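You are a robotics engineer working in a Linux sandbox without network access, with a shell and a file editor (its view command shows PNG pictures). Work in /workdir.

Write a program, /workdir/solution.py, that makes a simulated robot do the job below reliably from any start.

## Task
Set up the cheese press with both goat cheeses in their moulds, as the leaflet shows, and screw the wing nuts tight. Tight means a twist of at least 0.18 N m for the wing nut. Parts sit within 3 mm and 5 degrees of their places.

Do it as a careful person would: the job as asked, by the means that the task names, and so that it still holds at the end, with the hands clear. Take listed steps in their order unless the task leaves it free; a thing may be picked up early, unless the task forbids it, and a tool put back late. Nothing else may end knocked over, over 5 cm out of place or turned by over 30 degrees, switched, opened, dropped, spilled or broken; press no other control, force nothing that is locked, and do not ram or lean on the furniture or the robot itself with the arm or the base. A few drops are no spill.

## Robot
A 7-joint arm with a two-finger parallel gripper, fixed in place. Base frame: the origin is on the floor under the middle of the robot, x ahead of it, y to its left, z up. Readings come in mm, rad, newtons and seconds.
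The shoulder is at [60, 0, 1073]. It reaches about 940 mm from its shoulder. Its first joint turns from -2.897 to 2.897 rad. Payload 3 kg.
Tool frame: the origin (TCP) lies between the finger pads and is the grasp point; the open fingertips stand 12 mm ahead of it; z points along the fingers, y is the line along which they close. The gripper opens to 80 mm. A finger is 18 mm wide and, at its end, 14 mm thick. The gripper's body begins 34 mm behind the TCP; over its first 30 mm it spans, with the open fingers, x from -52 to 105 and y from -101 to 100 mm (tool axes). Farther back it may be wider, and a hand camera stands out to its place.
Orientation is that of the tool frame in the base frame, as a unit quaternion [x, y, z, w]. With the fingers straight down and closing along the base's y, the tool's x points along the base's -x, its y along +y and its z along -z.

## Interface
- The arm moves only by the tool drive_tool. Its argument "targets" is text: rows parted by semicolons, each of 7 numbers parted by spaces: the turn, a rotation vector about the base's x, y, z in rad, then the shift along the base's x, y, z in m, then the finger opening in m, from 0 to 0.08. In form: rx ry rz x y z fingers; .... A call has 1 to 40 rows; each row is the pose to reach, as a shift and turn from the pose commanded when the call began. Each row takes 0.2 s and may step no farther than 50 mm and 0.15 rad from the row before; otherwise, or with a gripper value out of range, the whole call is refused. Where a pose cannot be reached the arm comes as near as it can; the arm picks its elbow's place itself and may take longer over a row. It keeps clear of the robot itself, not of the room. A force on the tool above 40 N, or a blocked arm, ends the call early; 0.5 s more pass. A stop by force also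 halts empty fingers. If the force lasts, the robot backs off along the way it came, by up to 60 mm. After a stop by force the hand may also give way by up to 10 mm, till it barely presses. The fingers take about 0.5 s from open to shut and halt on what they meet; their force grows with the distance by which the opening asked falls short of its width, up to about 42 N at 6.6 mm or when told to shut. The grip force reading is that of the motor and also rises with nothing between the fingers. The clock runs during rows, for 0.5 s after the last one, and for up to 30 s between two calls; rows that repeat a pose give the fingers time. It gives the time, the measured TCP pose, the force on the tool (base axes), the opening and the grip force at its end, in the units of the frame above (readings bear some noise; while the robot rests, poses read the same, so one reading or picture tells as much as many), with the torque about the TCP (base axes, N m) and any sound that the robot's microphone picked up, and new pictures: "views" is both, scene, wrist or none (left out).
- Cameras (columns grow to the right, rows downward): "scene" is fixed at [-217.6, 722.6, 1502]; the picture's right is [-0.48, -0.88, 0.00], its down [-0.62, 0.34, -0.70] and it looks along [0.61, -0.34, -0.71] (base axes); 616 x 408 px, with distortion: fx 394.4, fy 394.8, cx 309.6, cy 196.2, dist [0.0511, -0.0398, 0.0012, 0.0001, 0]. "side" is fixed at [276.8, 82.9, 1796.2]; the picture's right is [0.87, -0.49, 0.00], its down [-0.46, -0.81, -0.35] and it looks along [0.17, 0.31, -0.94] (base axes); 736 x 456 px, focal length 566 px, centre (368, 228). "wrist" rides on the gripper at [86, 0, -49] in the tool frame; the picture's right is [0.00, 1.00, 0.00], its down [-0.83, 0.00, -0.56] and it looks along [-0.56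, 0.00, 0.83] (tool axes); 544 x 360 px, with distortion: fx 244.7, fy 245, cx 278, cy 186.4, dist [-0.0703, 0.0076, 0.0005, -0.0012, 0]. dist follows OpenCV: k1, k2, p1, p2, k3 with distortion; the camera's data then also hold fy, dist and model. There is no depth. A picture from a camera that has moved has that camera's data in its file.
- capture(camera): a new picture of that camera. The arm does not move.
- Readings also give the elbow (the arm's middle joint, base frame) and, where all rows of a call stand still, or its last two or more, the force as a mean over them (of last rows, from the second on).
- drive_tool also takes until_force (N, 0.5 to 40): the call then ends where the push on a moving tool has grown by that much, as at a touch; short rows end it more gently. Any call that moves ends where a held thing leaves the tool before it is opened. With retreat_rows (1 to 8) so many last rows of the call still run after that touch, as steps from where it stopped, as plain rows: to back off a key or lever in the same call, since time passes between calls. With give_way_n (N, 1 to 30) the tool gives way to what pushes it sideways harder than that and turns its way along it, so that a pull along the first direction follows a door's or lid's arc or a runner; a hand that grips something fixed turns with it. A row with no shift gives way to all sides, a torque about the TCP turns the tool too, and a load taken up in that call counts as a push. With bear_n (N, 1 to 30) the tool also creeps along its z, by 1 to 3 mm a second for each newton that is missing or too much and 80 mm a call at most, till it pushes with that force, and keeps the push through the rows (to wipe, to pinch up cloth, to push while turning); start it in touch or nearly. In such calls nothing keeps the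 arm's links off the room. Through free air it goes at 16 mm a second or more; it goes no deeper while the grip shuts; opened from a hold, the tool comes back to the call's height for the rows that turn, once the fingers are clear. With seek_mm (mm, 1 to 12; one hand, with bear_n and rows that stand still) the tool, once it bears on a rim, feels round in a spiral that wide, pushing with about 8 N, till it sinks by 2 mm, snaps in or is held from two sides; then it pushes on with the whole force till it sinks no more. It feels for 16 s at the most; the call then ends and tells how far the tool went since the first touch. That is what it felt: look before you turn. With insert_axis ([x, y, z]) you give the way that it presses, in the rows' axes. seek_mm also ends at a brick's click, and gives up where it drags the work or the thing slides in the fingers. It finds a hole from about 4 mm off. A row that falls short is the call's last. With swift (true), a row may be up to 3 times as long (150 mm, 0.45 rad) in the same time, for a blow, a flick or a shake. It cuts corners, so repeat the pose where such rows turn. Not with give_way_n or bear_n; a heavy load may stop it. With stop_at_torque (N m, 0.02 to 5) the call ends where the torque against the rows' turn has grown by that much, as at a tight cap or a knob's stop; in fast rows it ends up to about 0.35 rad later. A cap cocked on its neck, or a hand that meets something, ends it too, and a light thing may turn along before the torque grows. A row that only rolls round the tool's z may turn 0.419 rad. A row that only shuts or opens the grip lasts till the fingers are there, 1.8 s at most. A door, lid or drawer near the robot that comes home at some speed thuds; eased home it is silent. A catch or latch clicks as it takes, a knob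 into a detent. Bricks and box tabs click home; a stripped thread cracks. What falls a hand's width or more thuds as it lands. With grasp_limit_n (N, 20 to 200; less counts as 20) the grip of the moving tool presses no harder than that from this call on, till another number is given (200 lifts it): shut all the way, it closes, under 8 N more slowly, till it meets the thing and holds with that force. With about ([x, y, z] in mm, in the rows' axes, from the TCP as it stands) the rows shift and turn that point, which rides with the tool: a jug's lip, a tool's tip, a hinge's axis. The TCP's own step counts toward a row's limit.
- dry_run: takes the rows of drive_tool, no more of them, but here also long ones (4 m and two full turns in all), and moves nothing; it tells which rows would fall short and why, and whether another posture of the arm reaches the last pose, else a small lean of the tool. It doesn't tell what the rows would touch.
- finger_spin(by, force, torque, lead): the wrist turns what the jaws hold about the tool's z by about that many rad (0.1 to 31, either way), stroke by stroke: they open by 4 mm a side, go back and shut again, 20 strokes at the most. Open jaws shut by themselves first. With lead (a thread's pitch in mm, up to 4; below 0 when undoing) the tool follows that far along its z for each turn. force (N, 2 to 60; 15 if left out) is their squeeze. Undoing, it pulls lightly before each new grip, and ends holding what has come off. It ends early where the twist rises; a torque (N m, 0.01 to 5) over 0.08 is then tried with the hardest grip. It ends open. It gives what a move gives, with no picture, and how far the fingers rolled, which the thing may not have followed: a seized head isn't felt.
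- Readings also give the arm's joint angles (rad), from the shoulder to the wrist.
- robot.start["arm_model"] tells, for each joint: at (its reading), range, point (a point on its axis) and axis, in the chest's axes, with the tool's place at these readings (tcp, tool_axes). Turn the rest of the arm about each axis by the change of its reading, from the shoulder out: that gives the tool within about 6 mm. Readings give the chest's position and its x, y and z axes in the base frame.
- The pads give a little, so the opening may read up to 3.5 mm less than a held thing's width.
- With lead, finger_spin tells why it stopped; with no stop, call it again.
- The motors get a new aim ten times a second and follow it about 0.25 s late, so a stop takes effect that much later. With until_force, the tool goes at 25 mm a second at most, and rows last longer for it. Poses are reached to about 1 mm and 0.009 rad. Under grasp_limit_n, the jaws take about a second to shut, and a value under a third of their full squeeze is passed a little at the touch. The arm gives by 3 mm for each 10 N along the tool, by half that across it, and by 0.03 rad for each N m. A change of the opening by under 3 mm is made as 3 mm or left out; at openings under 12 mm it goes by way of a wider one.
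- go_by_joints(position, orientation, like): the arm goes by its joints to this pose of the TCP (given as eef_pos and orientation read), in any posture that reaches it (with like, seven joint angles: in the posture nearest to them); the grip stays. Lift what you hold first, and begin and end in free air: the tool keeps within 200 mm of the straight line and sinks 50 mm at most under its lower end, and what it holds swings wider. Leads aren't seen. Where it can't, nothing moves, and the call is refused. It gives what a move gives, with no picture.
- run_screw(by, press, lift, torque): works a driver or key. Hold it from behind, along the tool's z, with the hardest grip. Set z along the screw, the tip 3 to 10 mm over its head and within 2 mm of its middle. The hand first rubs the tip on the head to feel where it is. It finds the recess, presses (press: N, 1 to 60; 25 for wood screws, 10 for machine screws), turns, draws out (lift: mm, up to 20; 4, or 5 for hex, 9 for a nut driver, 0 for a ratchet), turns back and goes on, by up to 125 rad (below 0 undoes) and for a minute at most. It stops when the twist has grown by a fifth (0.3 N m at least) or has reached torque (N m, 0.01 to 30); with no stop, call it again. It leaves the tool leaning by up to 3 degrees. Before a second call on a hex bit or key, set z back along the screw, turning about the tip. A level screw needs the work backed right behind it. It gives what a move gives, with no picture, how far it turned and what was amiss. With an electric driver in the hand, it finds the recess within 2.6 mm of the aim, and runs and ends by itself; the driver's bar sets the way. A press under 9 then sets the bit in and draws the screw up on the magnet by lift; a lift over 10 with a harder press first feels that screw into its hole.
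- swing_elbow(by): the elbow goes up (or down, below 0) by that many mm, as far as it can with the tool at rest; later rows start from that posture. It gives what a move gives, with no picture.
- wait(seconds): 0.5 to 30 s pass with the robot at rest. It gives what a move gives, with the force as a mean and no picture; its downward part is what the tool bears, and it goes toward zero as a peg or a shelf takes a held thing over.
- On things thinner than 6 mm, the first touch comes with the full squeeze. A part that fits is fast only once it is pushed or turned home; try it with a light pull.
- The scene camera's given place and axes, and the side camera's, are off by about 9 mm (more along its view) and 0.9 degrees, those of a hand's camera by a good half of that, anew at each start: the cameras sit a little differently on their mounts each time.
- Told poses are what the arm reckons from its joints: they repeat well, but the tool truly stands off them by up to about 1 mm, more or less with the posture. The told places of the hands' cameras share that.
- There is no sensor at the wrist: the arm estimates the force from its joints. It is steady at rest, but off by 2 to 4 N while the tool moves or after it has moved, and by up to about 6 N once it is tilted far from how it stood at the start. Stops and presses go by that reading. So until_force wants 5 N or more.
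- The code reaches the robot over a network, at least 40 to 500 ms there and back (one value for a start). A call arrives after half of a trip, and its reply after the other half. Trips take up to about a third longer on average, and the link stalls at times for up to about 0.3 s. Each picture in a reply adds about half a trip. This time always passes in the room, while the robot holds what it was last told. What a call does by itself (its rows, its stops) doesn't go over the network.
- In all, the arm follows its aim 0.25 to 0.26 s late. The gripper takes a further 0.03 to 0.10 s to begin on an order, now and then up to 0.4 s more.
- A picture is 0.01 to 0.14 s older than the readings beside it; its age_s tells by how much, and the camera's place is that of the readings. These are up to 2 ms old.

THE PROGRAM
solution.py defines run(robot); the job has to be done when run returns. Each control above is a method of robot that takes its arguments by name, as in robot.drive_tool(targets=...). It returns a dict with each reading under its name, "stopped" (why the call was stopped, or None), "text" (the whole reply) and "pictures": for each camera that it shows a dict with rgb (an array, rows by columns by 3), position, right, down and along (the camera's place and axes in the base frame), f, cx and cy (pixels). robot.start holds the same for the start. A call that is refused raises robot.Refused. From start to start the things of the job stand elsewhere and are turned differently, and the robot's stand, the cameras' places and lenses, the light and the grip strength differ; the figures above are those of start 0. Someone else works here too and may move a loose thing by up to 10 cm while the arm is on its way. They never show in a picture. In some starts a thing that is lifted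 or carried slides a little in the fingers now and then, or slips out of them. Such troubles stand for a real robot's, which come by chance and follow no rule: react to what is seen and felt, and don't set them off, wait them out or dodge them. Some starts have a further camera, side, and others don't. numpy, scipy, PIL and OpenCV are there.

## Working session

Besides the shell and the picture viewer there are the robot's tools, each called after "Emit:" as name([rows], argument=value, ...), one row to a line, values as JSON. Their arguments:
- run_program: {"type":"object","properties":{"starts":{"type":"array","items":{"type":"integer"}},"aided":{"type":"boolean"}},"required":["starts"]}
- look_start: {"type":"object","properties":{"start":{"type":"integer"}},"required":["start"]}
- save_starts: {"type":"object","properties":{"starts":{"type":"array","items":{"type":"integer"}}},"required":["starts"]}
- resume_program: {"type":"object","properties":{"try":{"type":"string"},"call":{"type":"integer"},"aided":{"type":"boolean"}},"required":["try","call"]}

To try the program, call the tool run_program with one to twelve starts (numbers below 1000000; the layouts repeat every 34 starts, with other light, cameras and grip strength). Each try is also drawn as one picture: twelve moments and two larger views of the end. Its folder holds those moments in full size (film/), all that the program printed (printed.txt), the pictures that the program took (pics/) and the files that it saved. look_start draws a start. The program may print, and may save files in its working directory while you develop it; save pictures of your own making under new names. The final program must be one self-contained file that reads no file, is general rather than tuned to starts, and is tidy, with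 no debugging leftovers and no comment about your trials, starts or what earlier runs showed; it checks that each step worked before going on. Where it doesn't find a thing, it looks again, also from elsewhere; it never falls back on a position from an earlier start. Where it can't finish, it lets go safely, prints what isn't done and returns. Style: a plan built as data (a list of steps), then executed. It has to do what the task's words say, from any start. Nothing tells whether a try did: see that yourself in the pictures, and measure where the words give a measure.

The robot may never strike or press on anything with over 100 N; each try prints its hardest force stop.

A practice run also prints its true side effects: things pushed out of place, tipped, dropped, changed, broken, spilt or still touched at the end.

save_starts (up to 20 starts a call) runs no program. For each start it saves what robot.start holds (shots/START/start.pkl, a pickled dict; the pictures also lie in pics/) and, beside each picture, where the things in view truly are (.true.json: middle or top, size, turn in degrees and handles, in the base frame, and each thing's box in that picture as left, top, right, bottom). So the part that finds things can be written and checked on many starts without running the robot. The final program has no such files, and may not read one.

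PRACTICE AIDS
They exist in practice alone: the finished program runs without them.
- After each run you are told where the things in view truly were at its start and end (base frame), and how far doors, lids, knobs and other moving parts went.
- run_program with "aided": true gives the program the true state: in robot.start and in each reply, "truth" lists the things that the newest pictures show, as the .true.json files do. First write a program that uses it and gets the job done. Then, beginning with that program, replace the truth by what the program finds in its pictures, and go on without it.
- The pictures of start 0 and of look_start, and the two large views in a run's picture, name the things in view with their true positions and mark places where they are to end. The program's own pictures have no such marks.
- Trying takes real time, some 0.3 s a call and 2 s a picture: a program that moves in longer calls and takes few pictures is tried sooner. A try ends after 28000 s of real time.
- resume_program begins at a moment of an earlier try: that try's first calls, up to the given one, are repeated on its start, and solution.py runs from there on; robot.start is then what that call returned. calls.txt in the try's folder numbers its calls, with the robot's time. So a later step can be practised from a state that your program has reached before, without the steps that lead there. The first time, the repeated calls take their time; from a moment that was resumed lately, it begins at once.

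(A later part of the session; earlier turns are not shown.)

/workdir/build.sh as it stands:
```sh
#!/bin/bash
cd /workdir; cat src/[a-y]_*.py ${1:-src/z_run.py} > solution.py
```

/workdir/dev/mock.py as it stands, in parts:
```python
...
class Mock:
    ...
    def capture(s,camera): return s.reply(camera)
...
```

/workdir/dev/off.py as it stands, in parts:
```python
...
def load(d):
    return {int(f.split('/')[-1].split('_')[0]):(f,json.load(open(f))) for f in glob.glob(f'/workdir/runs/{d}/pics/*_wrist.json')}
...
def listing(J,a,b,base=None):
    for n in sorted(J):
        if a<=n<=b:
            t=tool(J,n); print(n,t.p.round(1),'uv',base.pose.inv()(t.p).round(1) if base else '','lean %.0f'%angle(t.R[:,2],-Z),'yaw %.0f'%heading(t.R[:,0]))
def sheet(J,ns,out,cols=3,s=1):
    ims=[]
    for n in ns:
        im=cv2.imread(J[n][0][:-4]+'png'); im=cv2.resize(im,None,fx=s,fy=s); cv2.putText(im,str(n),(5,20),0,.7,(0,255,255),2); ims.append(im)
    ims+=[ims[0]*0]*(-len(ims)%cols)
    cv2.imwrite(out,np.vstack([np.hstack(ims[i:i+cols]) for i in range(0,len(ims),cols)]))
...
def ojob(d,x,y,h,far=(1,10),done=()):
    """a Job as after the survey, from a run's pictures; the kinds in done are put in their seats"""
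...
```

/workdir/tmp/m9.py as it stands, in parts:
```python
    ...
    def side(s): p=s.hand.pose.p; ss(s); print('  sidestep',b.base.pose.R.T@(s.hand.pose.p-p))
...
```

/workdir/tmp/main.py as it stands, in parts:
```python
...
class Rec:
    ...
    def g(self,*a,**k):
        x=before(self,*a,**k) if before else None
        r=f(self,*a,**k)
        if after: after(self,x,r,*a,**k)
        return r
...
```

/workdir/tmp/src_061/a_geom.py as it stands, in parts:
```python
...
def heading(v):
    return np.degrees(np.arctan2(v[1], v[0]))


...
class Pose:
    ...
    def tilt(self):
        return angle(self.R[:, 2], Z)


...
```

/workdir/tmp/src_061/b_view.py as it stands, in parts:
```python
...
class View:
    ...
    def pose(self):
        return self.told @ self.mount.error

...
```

```bash
cd /workdir && cat src/i_moves.py
```

```text
# ---------------------------------------------------------------- picking up and putting down

class Goal:
    """Where a part is to go.

    seats(): the poses that will do, which follow the guides as these are seen afresh; drop: how far above its seat
    the part may be let go; slack: how far above it may come to rest; press, force and pace: how far, how hard and
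    how fast it is pushed; short: how much nearer than it is the camera sees it in a level hand."""

    def __init__(self, seats, guides=(), drop=0.0, slack=3.0, press=6.0, force=8.0, pace=0.8, short=0.0):
        self.seats, self.guides, self.drop, self.slack = seats, guides, drop, slack
        self.press, self.force, self.pace, self.short = press, force, pace, short


class Mover:
    """Carries one part at a time."""
    SHIFTS = [(0, 0), (0, 0), (-1.4, 0), (1.4, 0), (0, 1.4), (0, -1.4)]   # ahead of the hand, and along its jaws
    BATCH, OVERHANG = 400, 48.0

    def __init__(self, bench):
        self.bench, self.hand = bench, bench.hand
        self.held = self.in_hand = self.width = self.lay = None
        self.left_at = {}           # the places where each part has been let go
        self.misses = Counter()     # how often each kind of part has missed its kind of goal since it last got there
        self.askew = False          # whether the held part may sit in the fingers quite otherwise than in_hand tells

    def strain(self, tools, opening, relief):
        """A cost for each tool pose: low where there is room and the joints are free, infinite where it can't be.

        Before a part is taken, some more room is asked for, as it may come to sit in the fingers a little otherwise."""
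        least_fingers, least_room, least_slack, least_roll = (0, 3, 0.015, 0.15) if self.held else (1.5, 4.5, 0.03, 0.3)
        if len(tools) > self.BATCH:
            halves = tools[:len(tools) // 2], tools[len(tools) // 2:]
            return np.concatenate([self.strain(half, opening, relief) for half in halves])
        costs = np.full(len(tools), np.inf)
        fingers = relief.finger_room(tools, opening) if tools else []
        fit_for = [i for i, tool in enumerate(tools) if fingers[i] >= least_fingers and tool.R[2, 2] < 0.2]
        if fit_for:
            joints, slack, room = relief.postures(self.hand.arm, [tools[i] for i in fit_for])
            roll_left = np.minimum(joints - self.hand.arm.low, self.hand.arm.high - joints)[:, 6]
            cost = 6 / fingers[fit_for].clip(0.2) + 15 / room.clip(1) + 0.35 / slack.clip(0.01, 0.8)
            free = (room >= least_room) & (slack > least_slack) & (roll_left > least_roll)
            costs[fit_for] = np.where(free, cost + (joints[:, 4] / 1.8) ** 6, np.inf)
        return costs

    def landings(self, seats, in_hand, width, relief, drop):
        """The seats open to a part so held, cheapest first, each as its cost, index and tool pose for letting go."""
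        if not seats:
            return []
        tools = [seat @ in_hand.inv() for seat in seats]
        rises = (relief.shortfall(finger_points(tools, width + RELEASE)) + 2).clip(0, drop)
        tools = [tool.shifted(Z * rise) for tool, rise in zip(tools, rises)]
        costs = self.strain(tools, width + RELEASE, relief) + rises / 10
        return [(costs[i], i, tools[i]) for i in np.argsort(costs) if costs[i] < np.inf]

    def choose(self, thing, goals):
        """The first of the goals that can be reached, if any, and the grip that serves best to take the thing there."""
        around, without = self.bench.relief(), self.bench.relief(thing)
        every = sorted(grips_for(thing, without), key=lambda grip: grip.cost)
        for goal in goals:
            best, choice, seats = np.inf, None, goal.seats()
            grips = [grip for grip in every if seats and not (goal.guides and grip.makeshift)]
            while grips and grips[0].cost + 4 < best:
                batch, grips = grips[:self.BATCH], grips[self.BATCH:]
                costs = self.strain([thing.pose @ g.pose for g in batch], [g.opening for g in batch], around)
                costs += [grip.cost for grip in batch]
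                for i in np.argsort(costs)[:100]:
                    if costs[i] + 2 < best:
                        landings = self.landings(seats, batch[i].pose.inv(), batch[i].width, without, goal.drop)
                        if landings and costs[i] + landings[0][0] < best:
                            best, choice = costs[i] + landings[0][0], batch[i]
            if choice:
                return goal, choice
        return None, None

    def escapes(self, thing, relief):
        """Shifts along the ground that are open to a part, each with how easily it could be taken afterward."""
        points, centre = thing.pose(thing.shape.skin), thing.centre()
        for way in (turn(Z, bearing) @ X for bearing in range(0, 360, 15)):
            ground = relief.heights(points + way * np.arange(0, 70, 10)[:, None, None])[..., 0]
            buried = (ground > points[:, 2] + 4).mean(1)
            shift = way * 10 * (np.argmax(np.r_[buried > buried[0] + 0.02, True]) - 1)
            before, after = (np.hypot(*(p - self.hand.arm.shoulder)[:2]) for p in (centre, centre + shift))
            across = abs(way @ thing.pose.R[:, 2]) > 0.9 or not on_edge(thing)
            if shift @ way > 25 and after <= max(before, 760) and across:
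                pinches = [pinch(*(centre + shift - 10 * way)[:2], points[:, 2].min() + 4, yaw, pitch)
                           for yaw in range(0, 360, 20) for pitch in range(-45, 46, 15)]
                yield shift, np.sqrt(np.isfinite(self.strain(pinches, 40, relief)).mean())

    def shoves(self, thing, around, without):
        """Ways to move a part with the shut fingers, as cost, first pose, shift and whether they drag it by its top."""
        points, centre = thing.pose(thing.shape.skin), thing.centre()
        tips = [pinch(*centre[:2], 0, yaw, pitch) for yaw in range(0, 360, 15) for pitch in (0, -15, -25, 20, 35, 50)]
        for (shift, ease), ahead in product(self.escapes(thing, without), (None, 0, 8, 16)):
            way, drag = unit(shift), ahead is not None
            in_line = points[np.abs((points - centre) @ np.cross(Z, way)) < 14]
            behind = ((in_line - centre) @ way).min(initial=0) - 22
            tools = [tip.shifted(way * (ahead if drag else behind)) for tip in tips]
            fingers = finger_points(tools, 0)
            lowest = np.max([without.shortfall(fingers + shift * t) for t in np.linspace(0, 1, 7)], axis=0) + 3
            if drag:
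                heights = around.shortfall(fingers) + 2
                fit_for = (heights > lowest + 2) & (thing.kind != "cheese")
            else:
                heights, fit_for = lowest, (lowest < points[:, 2].max() - 5) & (not on_edge(thing))
            tools = [tool.shifted(Z * height) for tool, height, ok in zip(tools, heights, fit_for) if ok]
            costs = self.strain(tools, 0, around) + self.strain([tool.shifted(shift) for tool in tools], 0, without)
            for tool, cost in zip(tools, costs):
                cost += (10 + ahead / 2 if drag else (tool.p[2] - centre[2]) / 3) - 60 * ease
                yield cost, tool, shift, drag

    def shove(self, thing):
        """Move a part to where the fingers have more room, or tip over a bar on edge; tell if there was a way."""
        hand, bench = self.hand, self.bench
        around = bench.relief()
        cost, tool, shift, drag = min(self.shoves(thing, around, bench.relief(thing)), key=lambda way: way[0],
                                      default=[np.inf] * 4)
        if cost == np.inf:
            return False
        print(f"Moving the {thing.kind} to where it can be taken.")
        bench.go(Pose(tool.R, (*tool.p[:2], thing.pose(thing.shape.skin)[:, 2].max() + 35)), around, opening=0.0)
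        bench.review(thing)
        if not hand.line(tool, 8, until_force=8):
            if drag:
                hand.line(tool.shifted(-Z * 9), 0.6, until_force=6)
                hand.line(hand.pose.shifted(-Z * 2.5), 0.5)
            hand.line(hand.pose.shifted(shift), 4, until_force=12)
        way = unit(shift)
        thing.pose = thing.pose.shifted(way * max((hand.pose.p - tool.p) @ way - 10, 0))
        hand.line(hand.pose.shifted(Z * 4 if drag else -way * 4), settle=0)
        hand.line(hand.pose.shifted(Z * 45), 12)
        return True

    def slide(self, thing, shift):
        """Move a seated mould or cheese a little, with the fingertips resting lightly on its rim or its top."""
        hand, relief = self.hand, self.bench.relief()
        height, opening, give = (MOULD_H, 40.0, 0.5) if thing.kind == "mould" else (CHEESE_H, 0.0, 0.0)
        x, y, top = thing.pose(Z * height) - shift / 2
        tools = [pinch(x, y, top + 4, yaw, pitch) for yaw in range(0, 360, 15) for pitch in range(-30, 31, 10)]
        costs = self.strain(tools, opening, relief) + [(angle(tool.R[:, 2], -Z) / 12) ** 2 for tool in tools]
        if costs.min() == np.inf:
            raise Setback(f"the fingers can't reach the top of the {thing.kind}")
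        tool = tools[costs.argmin()]
        self.bench.go(tool.shifted(Z * 35), relief, opening=opening)
        if not hand.line(tool, 8, until_force=6):
            hand.line(tool.shifted(-Z * 9), 0.4, until_force=5)
            hand.line(hand.pose.shifted(-Z * 1.2), 0.4)
            hand.line(hand.pose.shifted(shift + give * unit(shift)), 1.0, until_force=8)
        hand.line(hand.pose.shifted(Z * 45), 10)

    def rest(self, thing, attitudes):
        """The goal of lying in a clearing in one of the attitudes; on its side, with its top toward the robot."""
        relief, seats = self.bench.relief(thing), []
        used = self.left_at.get(thing, [])[-3:]
        spots = sorted(self.bench.clearings(thing, relief),
                       key=lambda spot: any(np.hypot(*(spot - place)[:2]) < 40 for place in used))
        for spot, R, yaw in product(spots, attitudes, range(-60, 121, 30)):
            R = turn(Z, self.hand.arm.azimuth(spot) + 180 - heading(R[:, 2]) + yaw) @ R
            seat = Pose(R, spot - np.r_[(R @ thing.shape.centre)[:2], (thing.shape.corners @ R[2]).min()])
            enough = len(seats) >= max(36, 7 * len(attitudes))
            if not enough and relief.heights(seat(thing.shape.skin)).max() < spot[2] + 2.5:
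                seats.append(seat)
        return Goal(lambda: seats, drop=8.0, slack=8.0)

    def take(self, thing, grip):
        """Pick the thing up. Fingertips that have to be just over the ground feel for it first."""
        hand, bench = self.hand, self.bench
        tool = thing.pose @ grip.pose
        rise = thing.pose(thing.shape.corners)[:, 2].max() + 14 - finger_points([tool], grip.opening)[..., 2].min()
        bench.go(tool.shifted(Z * rise), opening=grip.opening)
        bench.review(thing)
        tool = thing.pose @ grip.pose
        low = bench.relief(thing).shortfall(finger_points([tool], grip.opening))[0] > -2.5
        above, short = tool.shifted(Z * (rise - 3)), tool.shifted(Z * 2 * low)
        stopped = hand.drive(between(hand.pose, above, 10) + between(above, short, 10) + [short], until_force=8)
        bench.views = []
        if low and not stopped:
            hand.line(tool.shifted(-Z * 5), 0.35, until_force=6)
            touch = hand.pose.p[2]
            for _ in range(3):
                if hand.pose.p[2] < touch + 0.35:
                    hand.line(Pose(tool.R, (*tool.p[:2], hand.pose.p[2] + 0.7)))
        if hand.pose.p[2] > tool.p[2] + 3:
            raise Setback(f"the fingers met something on their way down to the {thing.kind}")
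        self.squeeze(thing.kind, grip.width)
        self.askew = not -4.5 < hand.width - grip.width < 2.5
        if hand.width < 1 or (self.askew and not grip.makeshift):
            raise Setback(f"the fingers closed to {hand.width:.0f} mm on the {thing.kind}, not to {grip.width:.0f} mm")
        self.held, self.width, self.in_hand, self.lay = thing, hand.width, hand.pose.inv() @ thing.pose, thing.pose.R
        bench.things.remove(thing)
        stopped = hand.line(hand.pose.shifted(Z * 20), 6)
        if stopped or not self.holding():
            raise Setback(f"the {thing.kind} did not come up as it was held")
        if thing.kind == "nut":
            self.sidestep()

    def sidestep(self):
        """Bring a part that reaches under the bar out from there, so that it does not catch on its way up."""
        hand, relief = self.hand, self.bench.relief()
        load = self.in_hand(self.held.shape.skin)
        if relief.room(hand.pose(load)) < 3:
            tools = [hand.pose.shifted(turn(Z, bearing) @ X * far) for far in (8, 16) for bearing in range(0, 360, 30)]
            rooms = np.minimum(relief.room(placed(np.vstack([load, BODY_SKIN]), tools)),
                               relief.finger_room(tools, hand.width))
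            if rooms.max() >= 3:
                hand.line(tools[rooms.clip(None, 6).argmax()], 2, until_force=6)

    def squeeze(self, kind, width):
        """Soft cheese is held with a few newtons, the thin mould with half the force."""
        if kind != "cheese":
            self.hand.grip(0, grasp_limit_n=20 if kind == "mould" else 200)
            return
        for short in (2.3, 3.0):
            self.hand.drive([self.hand.pose] * 4, [width + 4] + [width - short] * 3)
            if self.hand.reply["gripper_force"] > 2.5:
                return
        raise Setback("the fingers feel no cheese between them")

    def gripping(self):
        return self.hand.reply["gripper_force"] > 1 and self.hand.width > 1

    def holding(self):
        """Whether the part is between the fingers, and by the faces at which it was taken."""
        return self.gripping() and self.hand.width > self.width - 5

    def examine(self):
        """See from the latest picture how the held part sits in the fingers, where it may have slid."""
        thing, views = self.held, [self.hand.look()]
        thing.pose = expected = self.hand.pose @ self.in_hand
        fit([thing], views, (), (3, 2, 1.4, 1, 1), hold=8)
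        best = support(thing, views)[0]
        for x, z, pitch in np.ndindex(3, 4, 3):
            if best < 0.62:
                slid = self.hand.pose @ Pose(turn(Y, 12 * pitch - 12), (6 * x - 6, 0, 5 * z - 5)) @ self.hand.pose.inv()
                trial = Thing(thing.kind, slid @ expected)
                fit([trial], views, (), (5, 4, 3, 2, 1.4, 1, 1), hold=2)
                share = support(trial, views)[0]
                if share > best + 0.05:
                    thing.pose, best = trial.pose, share
        self.askew = best < 0.4 or not self.holding()
        if self.askew:
            raise Setback(f"the {thing.kind} has slipped in the fingers")
        self.in_hand = self.hand.pose.inv() @ thing.pose

    def carry(self, goal, clearance):
        """Bring the held part over the best of the goal's seats; tell which that is, and the tool's pose there."""
        relief, load = self.bench.relief(), self.in_hand(self.held.shape.points)
        if self.askew:
            load = np.vstack([load, -BALL * self.OVERHANG])
        for _, index, tool in self.landings(goal.seats(), self.in_hand, self.width, relief, goal.drop)[:8]:
            hover = tool.shifted(Z * (max(relief.shortfall(tool(load), 4), 0) + clearance))
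            if route(self.hand, hover, relief, load):
                self.bench.go(hover, relief, load)
                return index, tool
        raise Setback(f"the {self.held.kind} can't be put down as it is held")

    def aim(self, goal, tool, misses):
        """The tool's pose for letting go, a little aside once the part has missed its seat more than once."""
        ahead = unit(np.cross(tool.R[:, 1], Z))
        ahead *= np.copysign(1, ahead @ tool.R[:, 2])
        forward, aside = self.SHIFTS[misses % len(self.SHIFTS)]
        return tool.shifted(ahead * (forward - goal.short * ahead @ tool.R[:, 2]) + np.cross(Z, ahead) * aside)

    def put(self, goal):
        """Lower the held part onto its seat, trying anew where it sticks, and let it go.

        One that turns in the fingers when it is nearly home is let go too: pulled back, it could drag the press."""
        hand, bench, thing = self.hand, self.bench, self.held
        case, nearly = (thing.kind, bool(goal.guides)), min(2 * goal.slack, 6)
        index, _ = self.carry(goal, 8)
        for _ in self.SHIFTS:
            self.examine()
            for guide in goal.guides:
                bench.review(guide, 20, [thing])
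            seat = goal.seats()[index]
            landings = self.landings([seat], self.in_hand, self.width, bench.relief(), goal.drop)
            if not landings:
                raise Setback(f"the {thing.kind} can't be put down as it now sits in the fingers")
            tool = self.aim(goal, landings[0][2], self.misses[case])
            above = tool.shifted(Z * max(hand.pose.p[2] - tool.p[2], 7))
            near, home = tool.shifted(Z * 7), tool.shifted(-Z * goal.press)
            hand.line(above, 8, settle=0)
            hand.drive(between(above, near, 8) + between(near, home, goal.pace), until_force=goal.force)
            if goal.slack < hand.pose.p[2] - tool.p[2] < nearly and self.holding():
                hand.line(home, 0.7 * goal.pace, until_force=goal.force + 4)
            left, holding = hand.pose.p[2] - tool.p[2], self.holding()
            if left < goal.slack or (left < nearly and not holding):
                self.misses[case] = 0 if self.gripping() else self.misses[case] + 1
                return self.let_go(seat)
            self.misses[case] += 1
            if not holding:
                raise Setback(f"the {thing.kind} left the fingers short of its place")
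            print(f"The {thing.kind} stuck {left:.0f} mm above its place.")
            hand.line(above, 8, views="wrist")
            bench.views = [hand.look()]
        for guide in goal.guides:
            guide.quality = min(guide.quality, Thing.DOUBTFUL)
        raise Setback(f"the {thing.kind} does not go down into its place")

    def let_go(self, seat):
        hand, thing = self.hand, self.held
        hand.grip(self.width + RELEASE + 2)
        thing.pose, self.held = seat, None
        self.left_at.setdefault(thing, []).append(thing.centre())
        self.bench.things.append(thing)
        hand.line(hand.pose.shifted(Z * 45), 12, views="wrist")
        self.bench.views = [hand.look()]

    def set_aside(self):
        """Lower the held part till it touches: in a clearing or, if none can be reached, where it is."""
        hand = self.hand
        try:
            self.carry(self.rest(self.held, [self.lay, (hand.pose @ self.in_hand).R]), 25)
        except Setback as setback:
            print(f"While setting it aside: {setback}.")
        if self.gripping():
            lowest = np.vstack([finger_points([hand.pose], hand.width)[0], hand.pose(BODY_SKIN)])[:, 2].min()
            hand.line(hand.pose.shifted(Z * (self.bench.table_z + 2 - lowest)), 1.0, until_force=7)

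    def recover(self):
        """After a setback, set down what is still held and bring the empty hand up."""
        hand, thing = self.hand, self.held
        try:
            if thing and self.gripping():
                self.set_aside()
        finally:
            if thing:
                thing.pose, thing.quality, self.held = hand.pose @ self.in_hand, 0.0, None
                thing.pose.p[2] = self.bench.table_z
                self.bench.things.append(thing)
            hand.grip(max(hand.width + RELEASE, 30))
        hand.line(hand.pose.shifted(Z * np.clip(self.bench.table_z + 150 - hand.pose.p[2], 1, 60)), 12)
```

```bash
cd /workdir && cat dev/off.py; grep -n "65 N" runs/061_start224/calls.txt | cut -c1-400; wc -l runs/061_start224/calls.txt; sed -n 1,5p runs/061_start224/calls.txt | cut -c1-300
```

```text
# offline views of a run without a tape
import sys; sys.path.insert(0,'/workdir/dev')
from lib import *
def load(d):
    return {int(f.split('/')[-1].split('_')[0]):(f,json.load(open(f))) for f in glob.glob(f'/workdir/runs/{d}/pics/*_wrist.json')}
def view(J,n,M,w=80): f,j=J[n]; return View(dict(j,rgb=cv2.imread(f[:-4]+'png')[...,::-1]),M,w)
def tool(J,n): j=J[n][1]; return Pose(Rotation.from_matrix(np.c_[j['right'],j['down'],j['along']]).as_matrix(),j['position'])@NOMINAL_MOUNT.inv()
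def calib(J,x,y,h,upto=25):
    M=Mount(); V=[view(J,n,M) for n in sorted(J) if 0<n<upto]
    b=Thing('base',Pose(turn(Z,h),(x,y,740)))
    if b.pose.R[:,1]@(b.pose.p-(60,0,1073))<0: b.pose=b.pose@Pose(turn(Z,180))
    fit([b],V,reaches=(12,9,6,4,3,2,2,1.5,1,1),mount=M); P=Palette(); P.adapt(b,V); b.quality=.8
    return M,b,P,V
def listing(J,a,b,base=None):
    for n in sorted(J):
        if a<=n<=b:
            t=tool(J,n); print(n,t.p.round(1),'uv',base.pose.inv()(t.p).round(1) if base else '','lean %.0f'%angle(t.R[:,2],-Z),'yaw %.0f'%heading(t.R[:,0]))
def sheet(J,ns,out,cols=3,s=1):
    ims=[]
    for n in ns:
        im=cv2.imread(J[n][0][:-4]+'png'); im=cv2.resize(im,None,fx=s,fy=s); cv2.putText(im,str(n),(5,20),0,.7,(0,255,255),2); ims.append(im)
    ims+=[ims[0]*0]*(-len(ims)%cols)
    cv2.imwrite(out,np.vstack([np.hstack(ims[i:i+cols]) for i in range(0,len(ims),cols)]))
class Still:
    class Refused(Exception): pass
    def __init__(s,n): s.start=pickle.load(open(f'/workdir/shots/{n}/start.pkl','rb'))
def ojob(d,x,y,h,far=(1,10),done=()):
    """a Job as after the survey, from a run's pictures; the kinds in done are put in their seats"""
    import os
    J=load(d); job=Job(Still(d.split('start')[1])); B=job.bench; cache=f'/workdir/tmp/oj_{d}.pkl'
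    if os.path.exists(cache):
        me,th,g,ti=pickle.load(open(cache,'rb')); job.hand.mount.error=Pose(*me); B.palette.green,B.palette.tints=g,ti
        for k,R,p,q in th: t=Thing(k,Pose(R,p)); t.quality=q; B.things.append(t)
        B.base=B.of_kind('base')[0]
    else:
        ns=sorted(n for n in J if n>0); M,b,P,V=calib(J,x,y,h,ns[10]+1); job.hand.mount.error=M.error; B.base=b; B.things=[b]; B.palette=P
        B.views=[v for v in V if v.tool().p[2]>1040][-9:]; B.search(INVENTORY,b.pose(Y*40),(570,330))
        pickle.dump(((M.error.R,M.error.p),[(t.kind,t.pose.R,t.pose.p,t.quality) for t in B.things],P.green,P.tints),open(cache,'wb'))
    for k in done:
        for t,s in zip(B.of_kind(k),(0,) if k in('pan','bar') else SIDES): job.parts[k,s]=t; t.pose=job.seat(k,s)
    return job,J
def seen(job,J,kind,ns,near,w=80):
    V=[view(J,n,job.hand.mount,w) for n in ns]; o=[t for t in job.bench.things if t.kind!=kind]
    return best_fit(kind,all_attitudes(kind,np.array(near,float)) if KINDS[kind].tumbles else leanings(kind,near),V,o,job.bench.palette,9),V
def at(job,T):
    h=job.hand; h.pose=T; h.joints=h.arm.solve([T])[0][0]
ALL=('pan','mould','cheese','follower','bar')
333 runs/061_start224/calls.txt
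1 1.5 s drive_tool
2 4.4 s drive_tool
3 8.2 s drive_tool
4 11.0 s drive_tool
5 15.0 s drive_tool
```

Emit:
save_starts(starts=[223,224])

```text
shots/223: start.pkl, pics/000_scene.true.json, pics/000_wrist.true.json, pics/000_side.true.json
shots/224: start.pkl, pics/000_scene.true.json, pics/000_wrist.true.json, pics/000_side.true.json
```

```bash
cd /workdir && grep -n -i "stop" runs/061_start224/calls.txt | cut -c1-200 | head -60; cat > tmp/a.py <<'E'
import sys; sys.path.insert(0,'dev')
from off import *
job,J=ojob('061_start224',600,-25,-90)
for t in job.bench.things: print(t.kind,t.pose.p.round(0),round(t.pose.tilt()),round(heading(t.pose.R[:,0])),round(t.quality,2))
listing(J,150,260,job.bench.base)
E
python3 tmp/a.py
```

```text
base [601. -26. 740.] 0 -90 0.8
leaflet [800. -27. 740.] 0 -90 0.89
mould [663. 219. 747.] 0 -91 0.86
mould [659. 310. 747.] 0 -92 0.85
cheese [ 556. -241.  747.] 1 -88 0.94
cheese [ 625. -370.  747.] 1 -91 0.89
pan [504. 205. 744.] 3 -4 0.66
follower [ 675. -269.  748.] 1 -94 0.82
follower [ 747. -178.  745.] 13 -86 0.77
bar [778. 332. 746.] 6 -68 0.84
nut [ 720. -346.  757.] 92 -58 0.79
nut [ 608. -193.  757.] 97 120 0.75
mould board [641. 254. 740.] 0 -90 0.82
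curd board [ 630. -286.  740.] 0 -90 0.83
153 [601.8 -68.5 858.8] uv [ 42.3   1.1 118.8] lean 0 yaw -75
157 [601.5 -68.  858.7] uv [ 41.8   0.8 118.8] lean 0 yaw -75
161 [601.3 -69.  877.6] uv [ 42.8   0.6 137.7] lean 1 yaw -75
162 [729.  282.5 851.7] uv [-308.5  129.   111.4] lean 40 yaw -42
164 [765.3 325.3 872.4] uv [-351.1  165.4  132. ] lean 20 yaw 25
166 [765.2 325.4 872.8] uv [-351.3  165.3  132.4] lean 20 yaw 25
168 [760.3 372.1 795. ] uv [-397.8  160.6   54.5] lean 3 yaw 112
171 [760.9 371.9 795.5] uv [-397.7  161.2   55.1] lean 3 yaw 112
178 [602.1 -70.8 887.1] uv [ 44.5   1.4 147.2] lean 10 yaw -90
183 [601.2 -71.9 897.3] uv [ 45.7   0.5 157.3] lean 9 yaw -90
184 [ 642.8 -192.   822. ] uv [166.   41.9  82.2] lean 20 yaw -99
185 [ 645.9 -196.4  820.8] uv [170.4  44.9  81.1] lean 20 yaw 161
186 [ 629.6 -198.   797.4] uv [172.   28.7  57.7] lean 15 yaw 165
190 [ 582.7 -269.8  793. ] uv [243.7 -18.4  53.3] lean 28 yaw 60
192 [ 584.3 -259.6  804. ] uv [233.5 -16.8  64.3] lean 16 yaw -127
196 [ 584.3 -259.5  804. ] uv [233.3 -16.7  64.4] lean 16 yaw -127
200 [ 506.4 -281.9  912.5] uv [255.4 -94.8 172.8] lean 0 yaw -168
201 [ 603.7 -356.   898.3] uv [329.7   2.4 158.8] lean 20 yaw -108
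203 [ 600.9 -234.5  919.7] uv [208.2  -0.2 180. ] lean 20 yaw 111
205 [ 601.4 -234.8  919.7] uv [208.5   0.4 180.1] lean 20 yaw 111
206 [ 569.5 -325.   824.6] uv [298.8 -31.7  85. ] lean 20 yaw 106
207 [ 552.3 -306.8  830.3] uv [280.6 -48.9  90.7] lean 0 yaw -172
208 [ 691.7 -336.5  823.5] uv [310.5  90.5  84.1] lean 20 yaw -128
209 [ 708.  -348.5  827.5] uv [322.5 106.8  88.1] lean 0 yaw -68
211 [ 707.9 -348.7  827.6] uv [322.8 106.7  88.2] lean 0 yaw -68
213 [ 702.6 -356.7  792.4] uv [330.8 101.3  52.9] lean 0 yaw -150
220 [600.9  80.8 891. ] uv [-107.     0.5  150.8] lean 90 yaw -3
225 [600.7  80.5 922.8] uv [-106.8    0.2  182.6] lean 89 yaw -64
226 [ 571.1 -315.9  826.8] uv [289.7 -30.1  87.2] lean 20 yaw -113
227 [ 551.9 -306.3  830.6] uv [280.1 -49.2  91. ] lean 0 yaw -172
228 [ 547.9 -308.3  797.3] uv [282.1 -53.2  57.7] lean 0 yaw -127
236 [ 600.4 -128.1  884.9] uv [101.8  -0.4 145.1] lean 1 yaw -180
241 [ 601.9 -128.9  918. ] uv [102.6   1.1 178.2] lean 0 yaw -180
242 [604.6  80.  942.1] uv [-106.3    4.1  201.9] lean 0 yaw -152
243 [625.3  84.8 937.5] uv [-111.1   24.9  197.4] lean 20 yaw -91
244 [598.7  76.5 909.2] uv [-102.7   -1.7  169.1] lean 0 yaw -178
```

```bash
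cd /workdir && cat > tmp/a.py <<'E'
import sys; sys.path.insert(0,'dev')
from off import *
J=load('061_start224')
sheet(J,[184,185,186,190,192,196,200,201,203],'tmp/s.png',3)
E
python3 tmp/a.py; sed -n 150,200p runs/061_start224/calls.txt | tr '\n' ';'; ls runs/061_start224/film | head -20
```

```text
150 464.0 s drive_tool;151 469.0 s drive_tool;152 474.4 s drive_tool;153 476.7 s drive_tool;154 478.0 s drive_tool;155 479.7 s drive_tool;156 485.0 s drive_tool;157 495.1 s drive_tool;158 496.4 s swing_elbow;159 497.4 s swing_elbow;160 498.5 s swing_elbow;161 498.7 s capture;162 501.8 s drive_tool;163 503.1 s drive_tool;164 505.0 s drive_tool;165 508.1 s drive_tool;166 511.7 s drive_tool;167 517.3 s drive_tool;168 519.1 s swing_elbow;169 519.3 s capture;170 524.3 s drive_tool;171 528.6 s drive_tool;172 533.6 s drive_tool;173 537.2 s drive_tool;174 538.5 s swing_elbow;175 538.7 s capture;176 546.1 s drive_tool;177 548.5 s drive_tool;178 553.6 s drive_tool;179 554.7 s drive_tool;180 555.8 s drive_tool;181 557.6 s drive_tool;182 559.3 s drive_tool;183 565.4 s drive_tool;184 566.5 s drive_tool;185 570.6 s drive_tool;186 571.9 s drive_tool;187 573.6 s drive_tool;188 579.7 s drive_tool;189 583.5 s drive_tool;190 590.8 s drive_tool;191 593.4 s drive_tool;192 597.6 s drive_tool;193 598.7 s drive_tool;194 599.8 s drive_tool;195 601.1 s drive_tool;196 602.8 s drive_tool;197 607.4 s drive_tool;198 608.6 s drive_tool;199 612.6 s drive_tool;200 615.5 s drive_tool;00_0s.png
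01_27s.png
02_91s.png
03_140s.png
04_181s.png
05_227s.png
06_292s.png
07_364s.png
08_458s.png
09_634s.png
10_784s.png
11_954s.png
```

View /workdir/tmp/s.png

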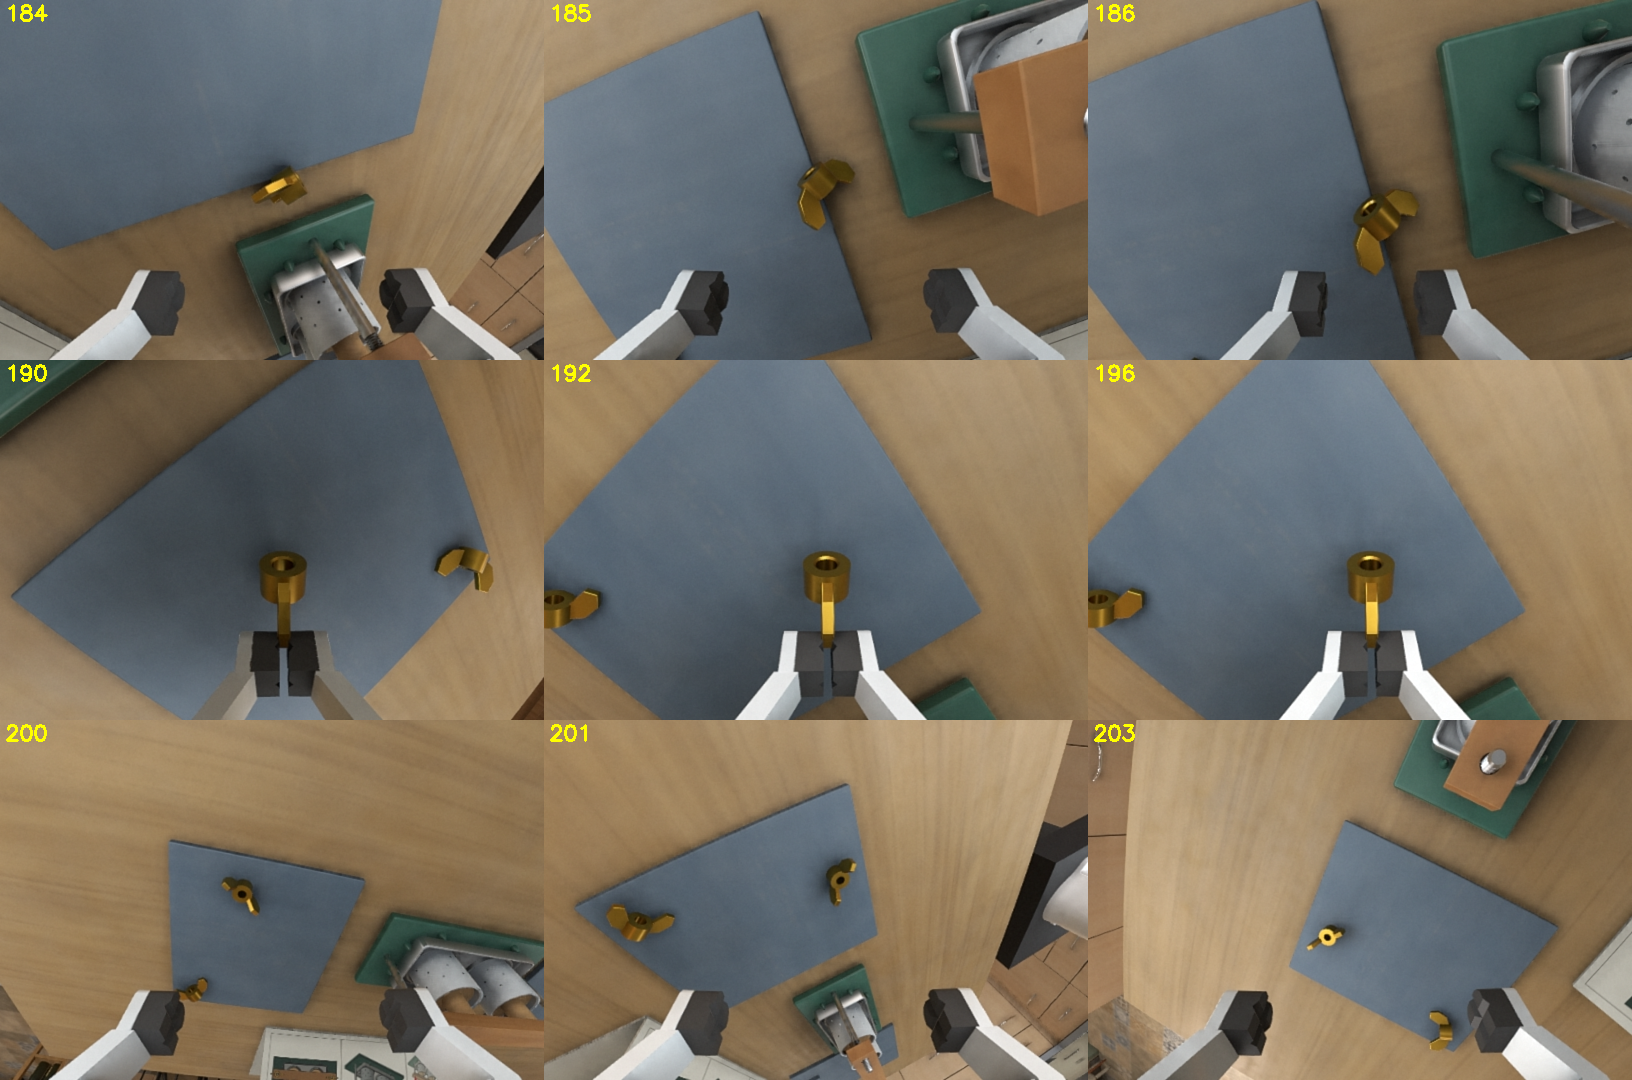

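```bash
cd /workdir && cat > tmp/probe.py <<'E'


def run(robot):
    s = robot.start
    print(s["text"][:1200])
    for cam in ("scene", "side", "wrist"):
        try:
            robot.capture(camera=cam)
        except robot.Refused as e:
            print(e)
E
./build.sh tmp/probe.py; tail -12 solution.py; cat > tmp/a.py <<'E'
import sys; sys.path.insert(0,'dev')
from off import *
job,J=ojob('061_start223',561,363,-41)
for t in job.bench.things: print(t.kind,t.pose.p.round(0),round(t.pose.tilt()),round(heading(t.pose.R[:,0])),round(t.quality,2))
listing(J,200,420,job.bench.base)
E
python3 tmp/a.py
```

```text
        hand = self.hand
        hand.line(hand.pose.shifted(Z * np.clip(self.bench.table_z + 220 - hand.pose.p[2], 1, 100)), 20)


def run(robot):
    s = robot.start
    print(s["text"][:1200])
    for cam in ("scene", "side", "wrist"):
        try:
            robot.capture(camera=cam)
        except robot.Refused as e:
            print(e)
base [561. 363. 740.] 0 -41 0.8
leaflet [711. 510. 740.] 0 -45 0.89
mould [354. 621. 748.] 0 -39 0.84
mould [467. 533. 748.] 0 -37 0.84
cheese [669. 187. 748.] 1 -37 0.94
cheese [733. 124. 748.] 1 -44 0.94
pan [326. 471. 747.] 1 117 0.64
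follower [869. 178. 746.] 15 -37 0.84
follower [777. 234. 748.] 1 -40 0.81
bar [466. 661. 755.] 2 -41 0.89
nut [814. 122. 748.] 89 114 0.73
nut [915. 249. 748.] 92 -28 0.7
mould board [375. 599. 740.] 0 -47 0.79
curd board [754. 209. 740.] 0 -45 0.86
201 [571.4 322.2 860. ] uv [ 34.2 -24.3 120. ] lean 20 yaw -67
202 [674.3 102.6 919.8] uv [ 255.2 -124.2  179.8] lean 20 yaw -84
203 [784.3 158.3 934.3] uv [302.5 -10.4 194.3] lean 0 yaw -24
204 [720.3 206.7 945.2] uv [222.4 -15.2 205.2] lean 20 yaw 174
205 [750.8 191.9 836.6] uv [255.2  -6.5  96.6] lean 20 yaw 174
206 [698.9 181.3 838.1] uv [222.6 -48.3  98.2] lean 20 yaw -84
207 [699.  182.2 836.9] uv [222.2 -47.6  97. ] lean 20 yaw -84
209 [721.2 187.  842.3] uv [235.9 -29.6 102.3] lean 0 yaw -24
211 [721.2 187.  842.4] uv [236.  -29.5 102.4] lean 0 yaw -24
212 [723.1 186.1 814.8] uv [237.9 -29.   74.8] lean 0 yaw 148
214 [723.5 185.6 814.6] uv [238.6 -29.   74.6] lean 0 yaw 148
218 [593.3 337.  859.2] uv [ 41.2   1.2 119.2] lean 0 yaw -41
223 [593.3 336.9 859.4] uv [ 41.3   1.2 119.4] lean 0 yaw -41
227 [592.9 336.6 882.1] uv [ 41.1   0.6 142.1] lean 2 yaw -41
228 [464.6 609.  871.3] uv [-233.6  124.1  131.4] lean 20 yaw -41
229 [491.  669.  879.8] uv [-252.5  186.8  139.9] lean 0 yaw 19
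233 [490.9 669.3 879.3] uv [-252.8  186.9  139.4] lean 0 yaw 19
234 [477.7 651.  796.4] uv [-250.9  164.5   56.5] lean 1 yaw -41
239 [572.3 353.6 886.7] uv [ 14.4   0.1 146.7] lean 0 yaw -41
243 [572.  353.9 896.1] uv [ 14.    0.1 156.1] lean 3 yaw -41
244 [801.2 127.6 815.7] uv [335.3 -22.6  75.8] lean 20 yaw -90
245 [821.4 128.5 819.6] uv [350.1  -8.7  79.6] lean 0 yaw -31
246 [820.9 121.7 785.6] uv [354.1 -14.3  45.7] lean 5 yaw 113
250 [820.8 121.9 785.7] uv [353.9 -14.1  45.8] lean 5 yaw 113
255 [725.2 149.  780.3] uv [263.6 -55.7  40.3] lean 4 yaw -18
257 [724.7 149.3 780.1] uv [263.1 -55.8  40.1] lean 4 yaw -18
261 [725.2 149.  816.8] uv [263.6 -55.8  76.8] lean 4 yaw -19
262 [723.7 144.2 828.2] uv [265.7 -60.4  88.2] lean 0 yaw -28
263 [702.7 141.6 824.2] uv [251.4 -76.   84.2] lean 20 yaw -88
265 [725.8 135.9 792.2] uv [272.6 -65.3  52.2] lean 0 yaw -107
271 [481.8 433.3 891.7] uv [-106.1    1.8  151.7] lean 91 yaw 94
273 [481.9 433.6 891.7] uv [-106.2    2.1  151.6] lean 91 yaw 95
277 [481.8 434.  923.9] uv [-106.6    2.3  183.9] lean 90 yaw 19
278 [885.6 237.  814.3] uv [328.3 115.4  74.4] lean 20 yaw -84
280 [881.8 230.6 813.1] uv [329.5 108.1  73.2] lean 20 yaw 16
284 [881.8 230.8 812.9] uv [329.4 108.2  73. ] lean 20 yaw 16
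285 [906.6 244.6 787.8] uv [339.3 134.9  48. ] lean 45 yaw -13
289 [883.5 235.7 815.4] uv [327.5 113.1  75.6] lean 20 yaw -65
290 [880.8 230.9 814. ] uv [328.6 107.7  74.1] lean 20 yaw 16
294 [880.8 231.1 813.9] uv [328.4 107.8  74. ] lean 20 yaw 16
295 [905.1 237.2 793.2] uv [342.9 128.3  53.3] lean 50 yaw 15
303 [838.7 265.1 800.5] uv [274.3 106.3  60.6] lean 40 yaw -6
304 [864.8 267.8 815.4] uv [292.4 125.3  75.6] lean 20 yaw 118
306 [864.6 267.4 815.6] uv [292.5 124.9  75.8] lean 20 yaw 118
307 [797.5 318.3 909.1] uv [208.4 119.8 169.2] lean 20 yaw 118
308 [839.8 195.2 908.3] uv [320.6  53.8 168.4] lean 20 yaw -81
311 [839.9 195.4 908.3] uv [320.6  54.  168.4] lean 20 yaw -81
312 [887.8 235.4 929.7] uv [330.9 115.6 189.9] lean 20 yaw -23
314 [887.2 235.5 930.5] uv [330.4 115.3 190.6] lean 20 yaw -23
315 [883.  239.4 813.6] uv [324.7 115.6  73.7] lean 20 yaw -26
316 [888.7 233.3 816.8] uv [333.  114.6  77. ] lean 20 yaw 115
317 [911.9 240.8 787.2] uv [345.8 135.5  47.4] lean 45 yaw 16
323 [731.6 142.5 777.2] uv [272.7 -56.5  37.2] lean 46 yaw 87
327 [731.1 143.  814.3] uv [272.  -56.5  74.4] lean 46 yaw 87
328 [705.4 132.6 824.1] uv [259.3 -81.1  84.1] lean 20 yaw 112
329 [754.7 149.9 822.9] uv [285.5 -35.9  82.9] lean 20 yaw -147
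330 [733.  136.6 792.8] uv [277.7 -60.1  52.8] lean 0 yaw 132
337 [640.7 293.8 891.7] uv [105.3  -0.8 151.7] lean 90 yaw -73
339 [736.2 208.9 787.8] uv [233.   -3.1  47.8] lean 1 yaw -13
341 [735.8 208.7 788.1] uv [232.9  -3.5  48.2] lean 1 yaw -13
345 [791.8 161.9 914.8] uv [305.9  -2.7 174.9] lean 0 yaw -43
346 [673.1 126.4 891.9] uv [ 238.8 -106.9  151.8] lean 20 yaw -102
347 [738.9 228.6 925.5] uv [222.3  13.5 185.6] lean 20 yaw 175
348 [754.5 183.9 830.4] uv [263.2 -10.2  90.4] lean 0 yaw -165
349 [747.8 187.2 829.5] uv [255.9 -12.1  89.5] lean 0 yaw -65
350 [747.4 187.  830.6] uv [255.8 -12.5  90.6] lean 0 yaw -65
351 [755.4 184.8 831.3] uv [263.3  -9.   91.4] lean 1 yaw -165
352 [749.3 182.9 797.5] uv [259.9 -14.3  57.5] lean 0 yaw -62
359 [638.4 299.7 891.5] uv [ 99.7   2.2 151.5] lean 1 yaw -176
360 [724.1 183.3 780.3] uv [240.6 -30.4  40.3] lean 1 yaw -146
364 [ 544.8  300.3 1017.7] uv [ 28.1 -58.3 277.7] lean 0 yaw -104
365 [ 655.5  352.4 1004.1] uv [ 78.4  53.3 264.2] lean 20 yaw -45
366 [ 545.9  405.6 1024.4] uv [-39.5  22.4 284.4] lean 20 yaw 174
367 [ 626.3  238.5 1047.8] uv [130.3 -52.2 307.7] lean 10 yaw -72
369 [ 460.   432.3 1048.7] uv [-122.1  -13.2  308.7] lean 10 yaw -47
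370 [ 764.4   45.  1048.2] uv [ 361.  -109.4  308.2] lean 10 yaw -93
371 [ 516.1  127.8 1048.6] uv [ 118.6 -208.   308.5] lean 10 yaw 154
372 [ 712.8  265.6 1055.1] uv [178.4  24.6 315.2] lean 10 yaw 164
373 [ 244.6  219.7 1048.2] uv [-147.4 -314.9  308. ] lean 10 yaw -178
374 [  72.9  313.  1055.2] uv [-338.5 -355.7  315. ] lean 10 yaw -140
376 [ 200.2  561.5 1054.7] uv [-403.5  -84.1  314.6] lean 10 yaw -143
379 [535.9 355.5 961.6] uv [-14.5 -22.1 221.6] lean 0 yaw -164
380 [597.  360.5 959.3] uv [ 28.6  21.4 219.3] lean 20 yaw -83
381 [ 617.2  334.6 1019.1] uv [ 60.8  14.8 279.1] lean 20 yaw -83
382 [ 507.3  324.6 1019.1] uv [-16.2 -64.2 279.1] lean 0 yaw -144
383 [ 550.3  427.  1018.9] uv [-50.1  41.5 278.9] lean 20 yaw 154
385 [ 626.4  238.  1047.9] uv [130.7 -52.6 307.9] lean 10 yaw -72
386 [ 462.1  434.1 1048.6] uv [-121.7  -10.5  308.6] lean 10 yaw -48
387 [ 761.    41.9 1048.4] uv [ 360.5 -113.9  308.4] lean 10 yaw -93
388 [ 511.8  127.  1048.4] uv [ 115.9 -211.4  308.3] lean 10 yaw 154
390 [ 711.2  261.4 1054.8] uv [179.9  20.4 314.9] lean 10 yaw 164
391 [ 242.   220.3 1048.2] uv [-149.8 -316.   308. ] lean 10 yaw -178
392 [  74.5  316.5 1055.5] uv [-339.5 -352.   315.2] lean 10 yaw -140
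394 [  74.5  316.5 1055.1] uv [-339.6 -352.   314.9] lean 10 yaw -140
395 [ 203.2  563.6 1054.5] uv [-402.6  -80.5  314.4] lean 10 yaw -144
396 [717.8 416.4 899.4] uv [ 84.  142.5 159.5] lean 0 yaw -148
397 [730.2 396.6 897.2] uv [106.4 135.5 157.2] lean 20 yaw -29
400 [585.3 351.9 961.6] uv [ 25.4   7.3 221.6] lean 0 yaw -24
405 [585.4 352.  961.5] uv [ 25.4   7.4 221.5] lean 0 yaw -24
406 [531.3 313.1 949.6] uv [  9.6 -57.3 209.6] lean 20 yaw -82
407 [ 542.   270.  1004.3] uv [ 45.8 -83.2 264.2] lean 20 yaw -63
408 [ 625.4  359.4 1019.3] uv [ 51.   39.  279.4] lean 0 yaw -4
409 [ 548.   383.5 1029. ] uv [-23.5   6.9 289. ] lean 20 yaw -165
410 [ 626.8  237.4 1048.2] uv [131.4 -52.7 308.2] lean 10 yaw -72
411 [ 461.5  435.2 1048.4] uv [-122.9  -10.1  308.4] lean 10 yaw -47
412 [ 760.6   41.7 1047.7] uv [ 360.3 -114.4  307.7] lean 10 yaw -94
413 [ 510.6  127.  1048.7] uv [ 114.9 -212.2  308.6] lean 10 yaw 154
415 [ 711.1  261.3 1055.1] uv [179.8  20.2 315.1] lean 10 yaw 164
416 [ 241.3  220.6 1048.4] uv [-150.5 -316.3  308.2] lean 10 yaw -178
417 [  74.4  316.9 1055.4] uv [-339.9 -351.8  315.1] lean 10 yaw -140
419 [  74.6  316.8 1055.3] uv [-339.7 -351.7  315.1] lean 10 yaw -140
420 [ 203.4  563.9 1054.8] uv [-402.6  -80.3  314.7] lean 10 yaw -144
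```

Emit:
resume_program(try="061_start224", call=156)

```text
start 224: the program ran to its end; ended at 486 s after 3 calls; force stops 1, the hardest at 65 N; side effects: cp nut0 is still touched; picture: runs/063_start224/film.png
truly, at the start (base frame, mm): cheese press base middle [600.0, -25.0, 802.0], turned -90.0 degrees; whey pan middle [501.0, 206.0, 756.0], turned 176.0 degrees; cheese mould middle [659.0, 310.0, 775.0], turned -90.0 degrees; fresh goat cheese middle [556.0, -240.0, 765.0], turned -90.0 degrees; wooden follower middle [748.0, -172.0, 764.0], turned -177.0 degrees; cheese mould middle [663.0, 219.0, 775.0], turned -26.0 degrees; fresh goat cheese middle [625.0, -368.0, 765.0], turned 139.0 degrees; wooden follower middle [675.0, -268.0, 768.0], turned 92.0 degrees; pressure bar middle [777.0, 331.0, 754.0], turned 112.0 degrees; wing nut middle [619.0, -188.0, 756.0], turned 120.0 degrees; wing nut middle [710.0, -352.0, 757.0], turned -60.0 degrees; curd board middle [631.0, -285.0, 744.0], turned -90.0 degrees
truly, at the end (base frame, mm): cheese press base middle [600.0, -25.0, 802.0], turned -90.0 degrees; whey pan middle [601.0, -25.0, 764.0], turned 90.0 degrees; cheese mould middle [601.0, 16.0, 786.0], turned 92.0 degrees; wooden follower middle [602.0, -68.0, 817.0], turned -99.0 degrees; cheese mould middle [601.0, -68.0, 786.0], turned -4.0 degrees; wooden follower middle [601.0, 16.0, 817.0], turned 121.0 degrees; pressure bar middle [600.0, -25.0, 844.0], turned -90.0 degrees; wing nut middle [603.0, -256.0, 772.0], turned 7.0 degrees; wing nut middle [710.0, -352.0, 757.0], turned -60.0 degrees; curd board middle [631.0, -285.0, 744.0], turned -90.0 degrees; cheese press leaflet middle [895.0, -26.0, 873.0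], turned -90.0 degrees
time_s: 485.0
eef_pos: [583.3, -270.0, 793.1]
orientation: [0.856, 0.455, 0.238, 0.059]
wrist_force: [-0.7, 0.5, 1.8]
moment: [-0.03, 0.11, 0.12]
grip_width: 3.2
gripper_force: 43.9
joint angles: [-0.269, 0.571, -0.187, 2.108, 1.433, 0.396, 0.421]
elbow: [286.1, -78.0, 1295.0]
joints allow a turn about the tool's z of: [1.571, -5.934]
chest position: [-0.2, 0.1, 1073.0]
chest axes: [[1.0, 0.0, 0.0], [0.0, 1.0, 0.0], [0.0, 0.0, 1.0]]
stops so far: 1, the hardest at 65 N
stopped in row 22: the force on the tool passed its limit at 65 N (the readings are from after the stop); the commanded pose is now the measured one
```

```bash
cd /workdir && ./build.sh && cmp solution.py tmp/solution_061.py; ls runs/063_start224/pics | tail -8; cat > tmp/a.py <<'E'
import sys; sys.path.insert(0,'dev')
from off import *
J=load('061_start223')
sheet(J,[243,271,277,337,359,364,365,366,380],'tmp/s.png',3)
import glob
f=sorted(glob.glob('runs/063_start224/pics/*scene.png'))[-1]; g=sorted(glob.glob('runs/063_start224/pics/*side.png'))
a=cv2.resize(cv2.imread(f),None,fx=1.5,fy=1.5)
if g:
    b=cv2.imread(g[-1]); b=cv2.resize(b,(int(b.shape[1]*a.shape[0]/b.shape[0]),a.shape[0])); a=np.hstack([a,b])
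cv2.imwrite('tmp/t.png',a)
E
python3 tmp/a.py
```

```text
191_wrist.json
191_wrist.png
193_scene.json
193_scene.png
194_side.json
194_side.png
195_wrist.json
195_wrist.png
```

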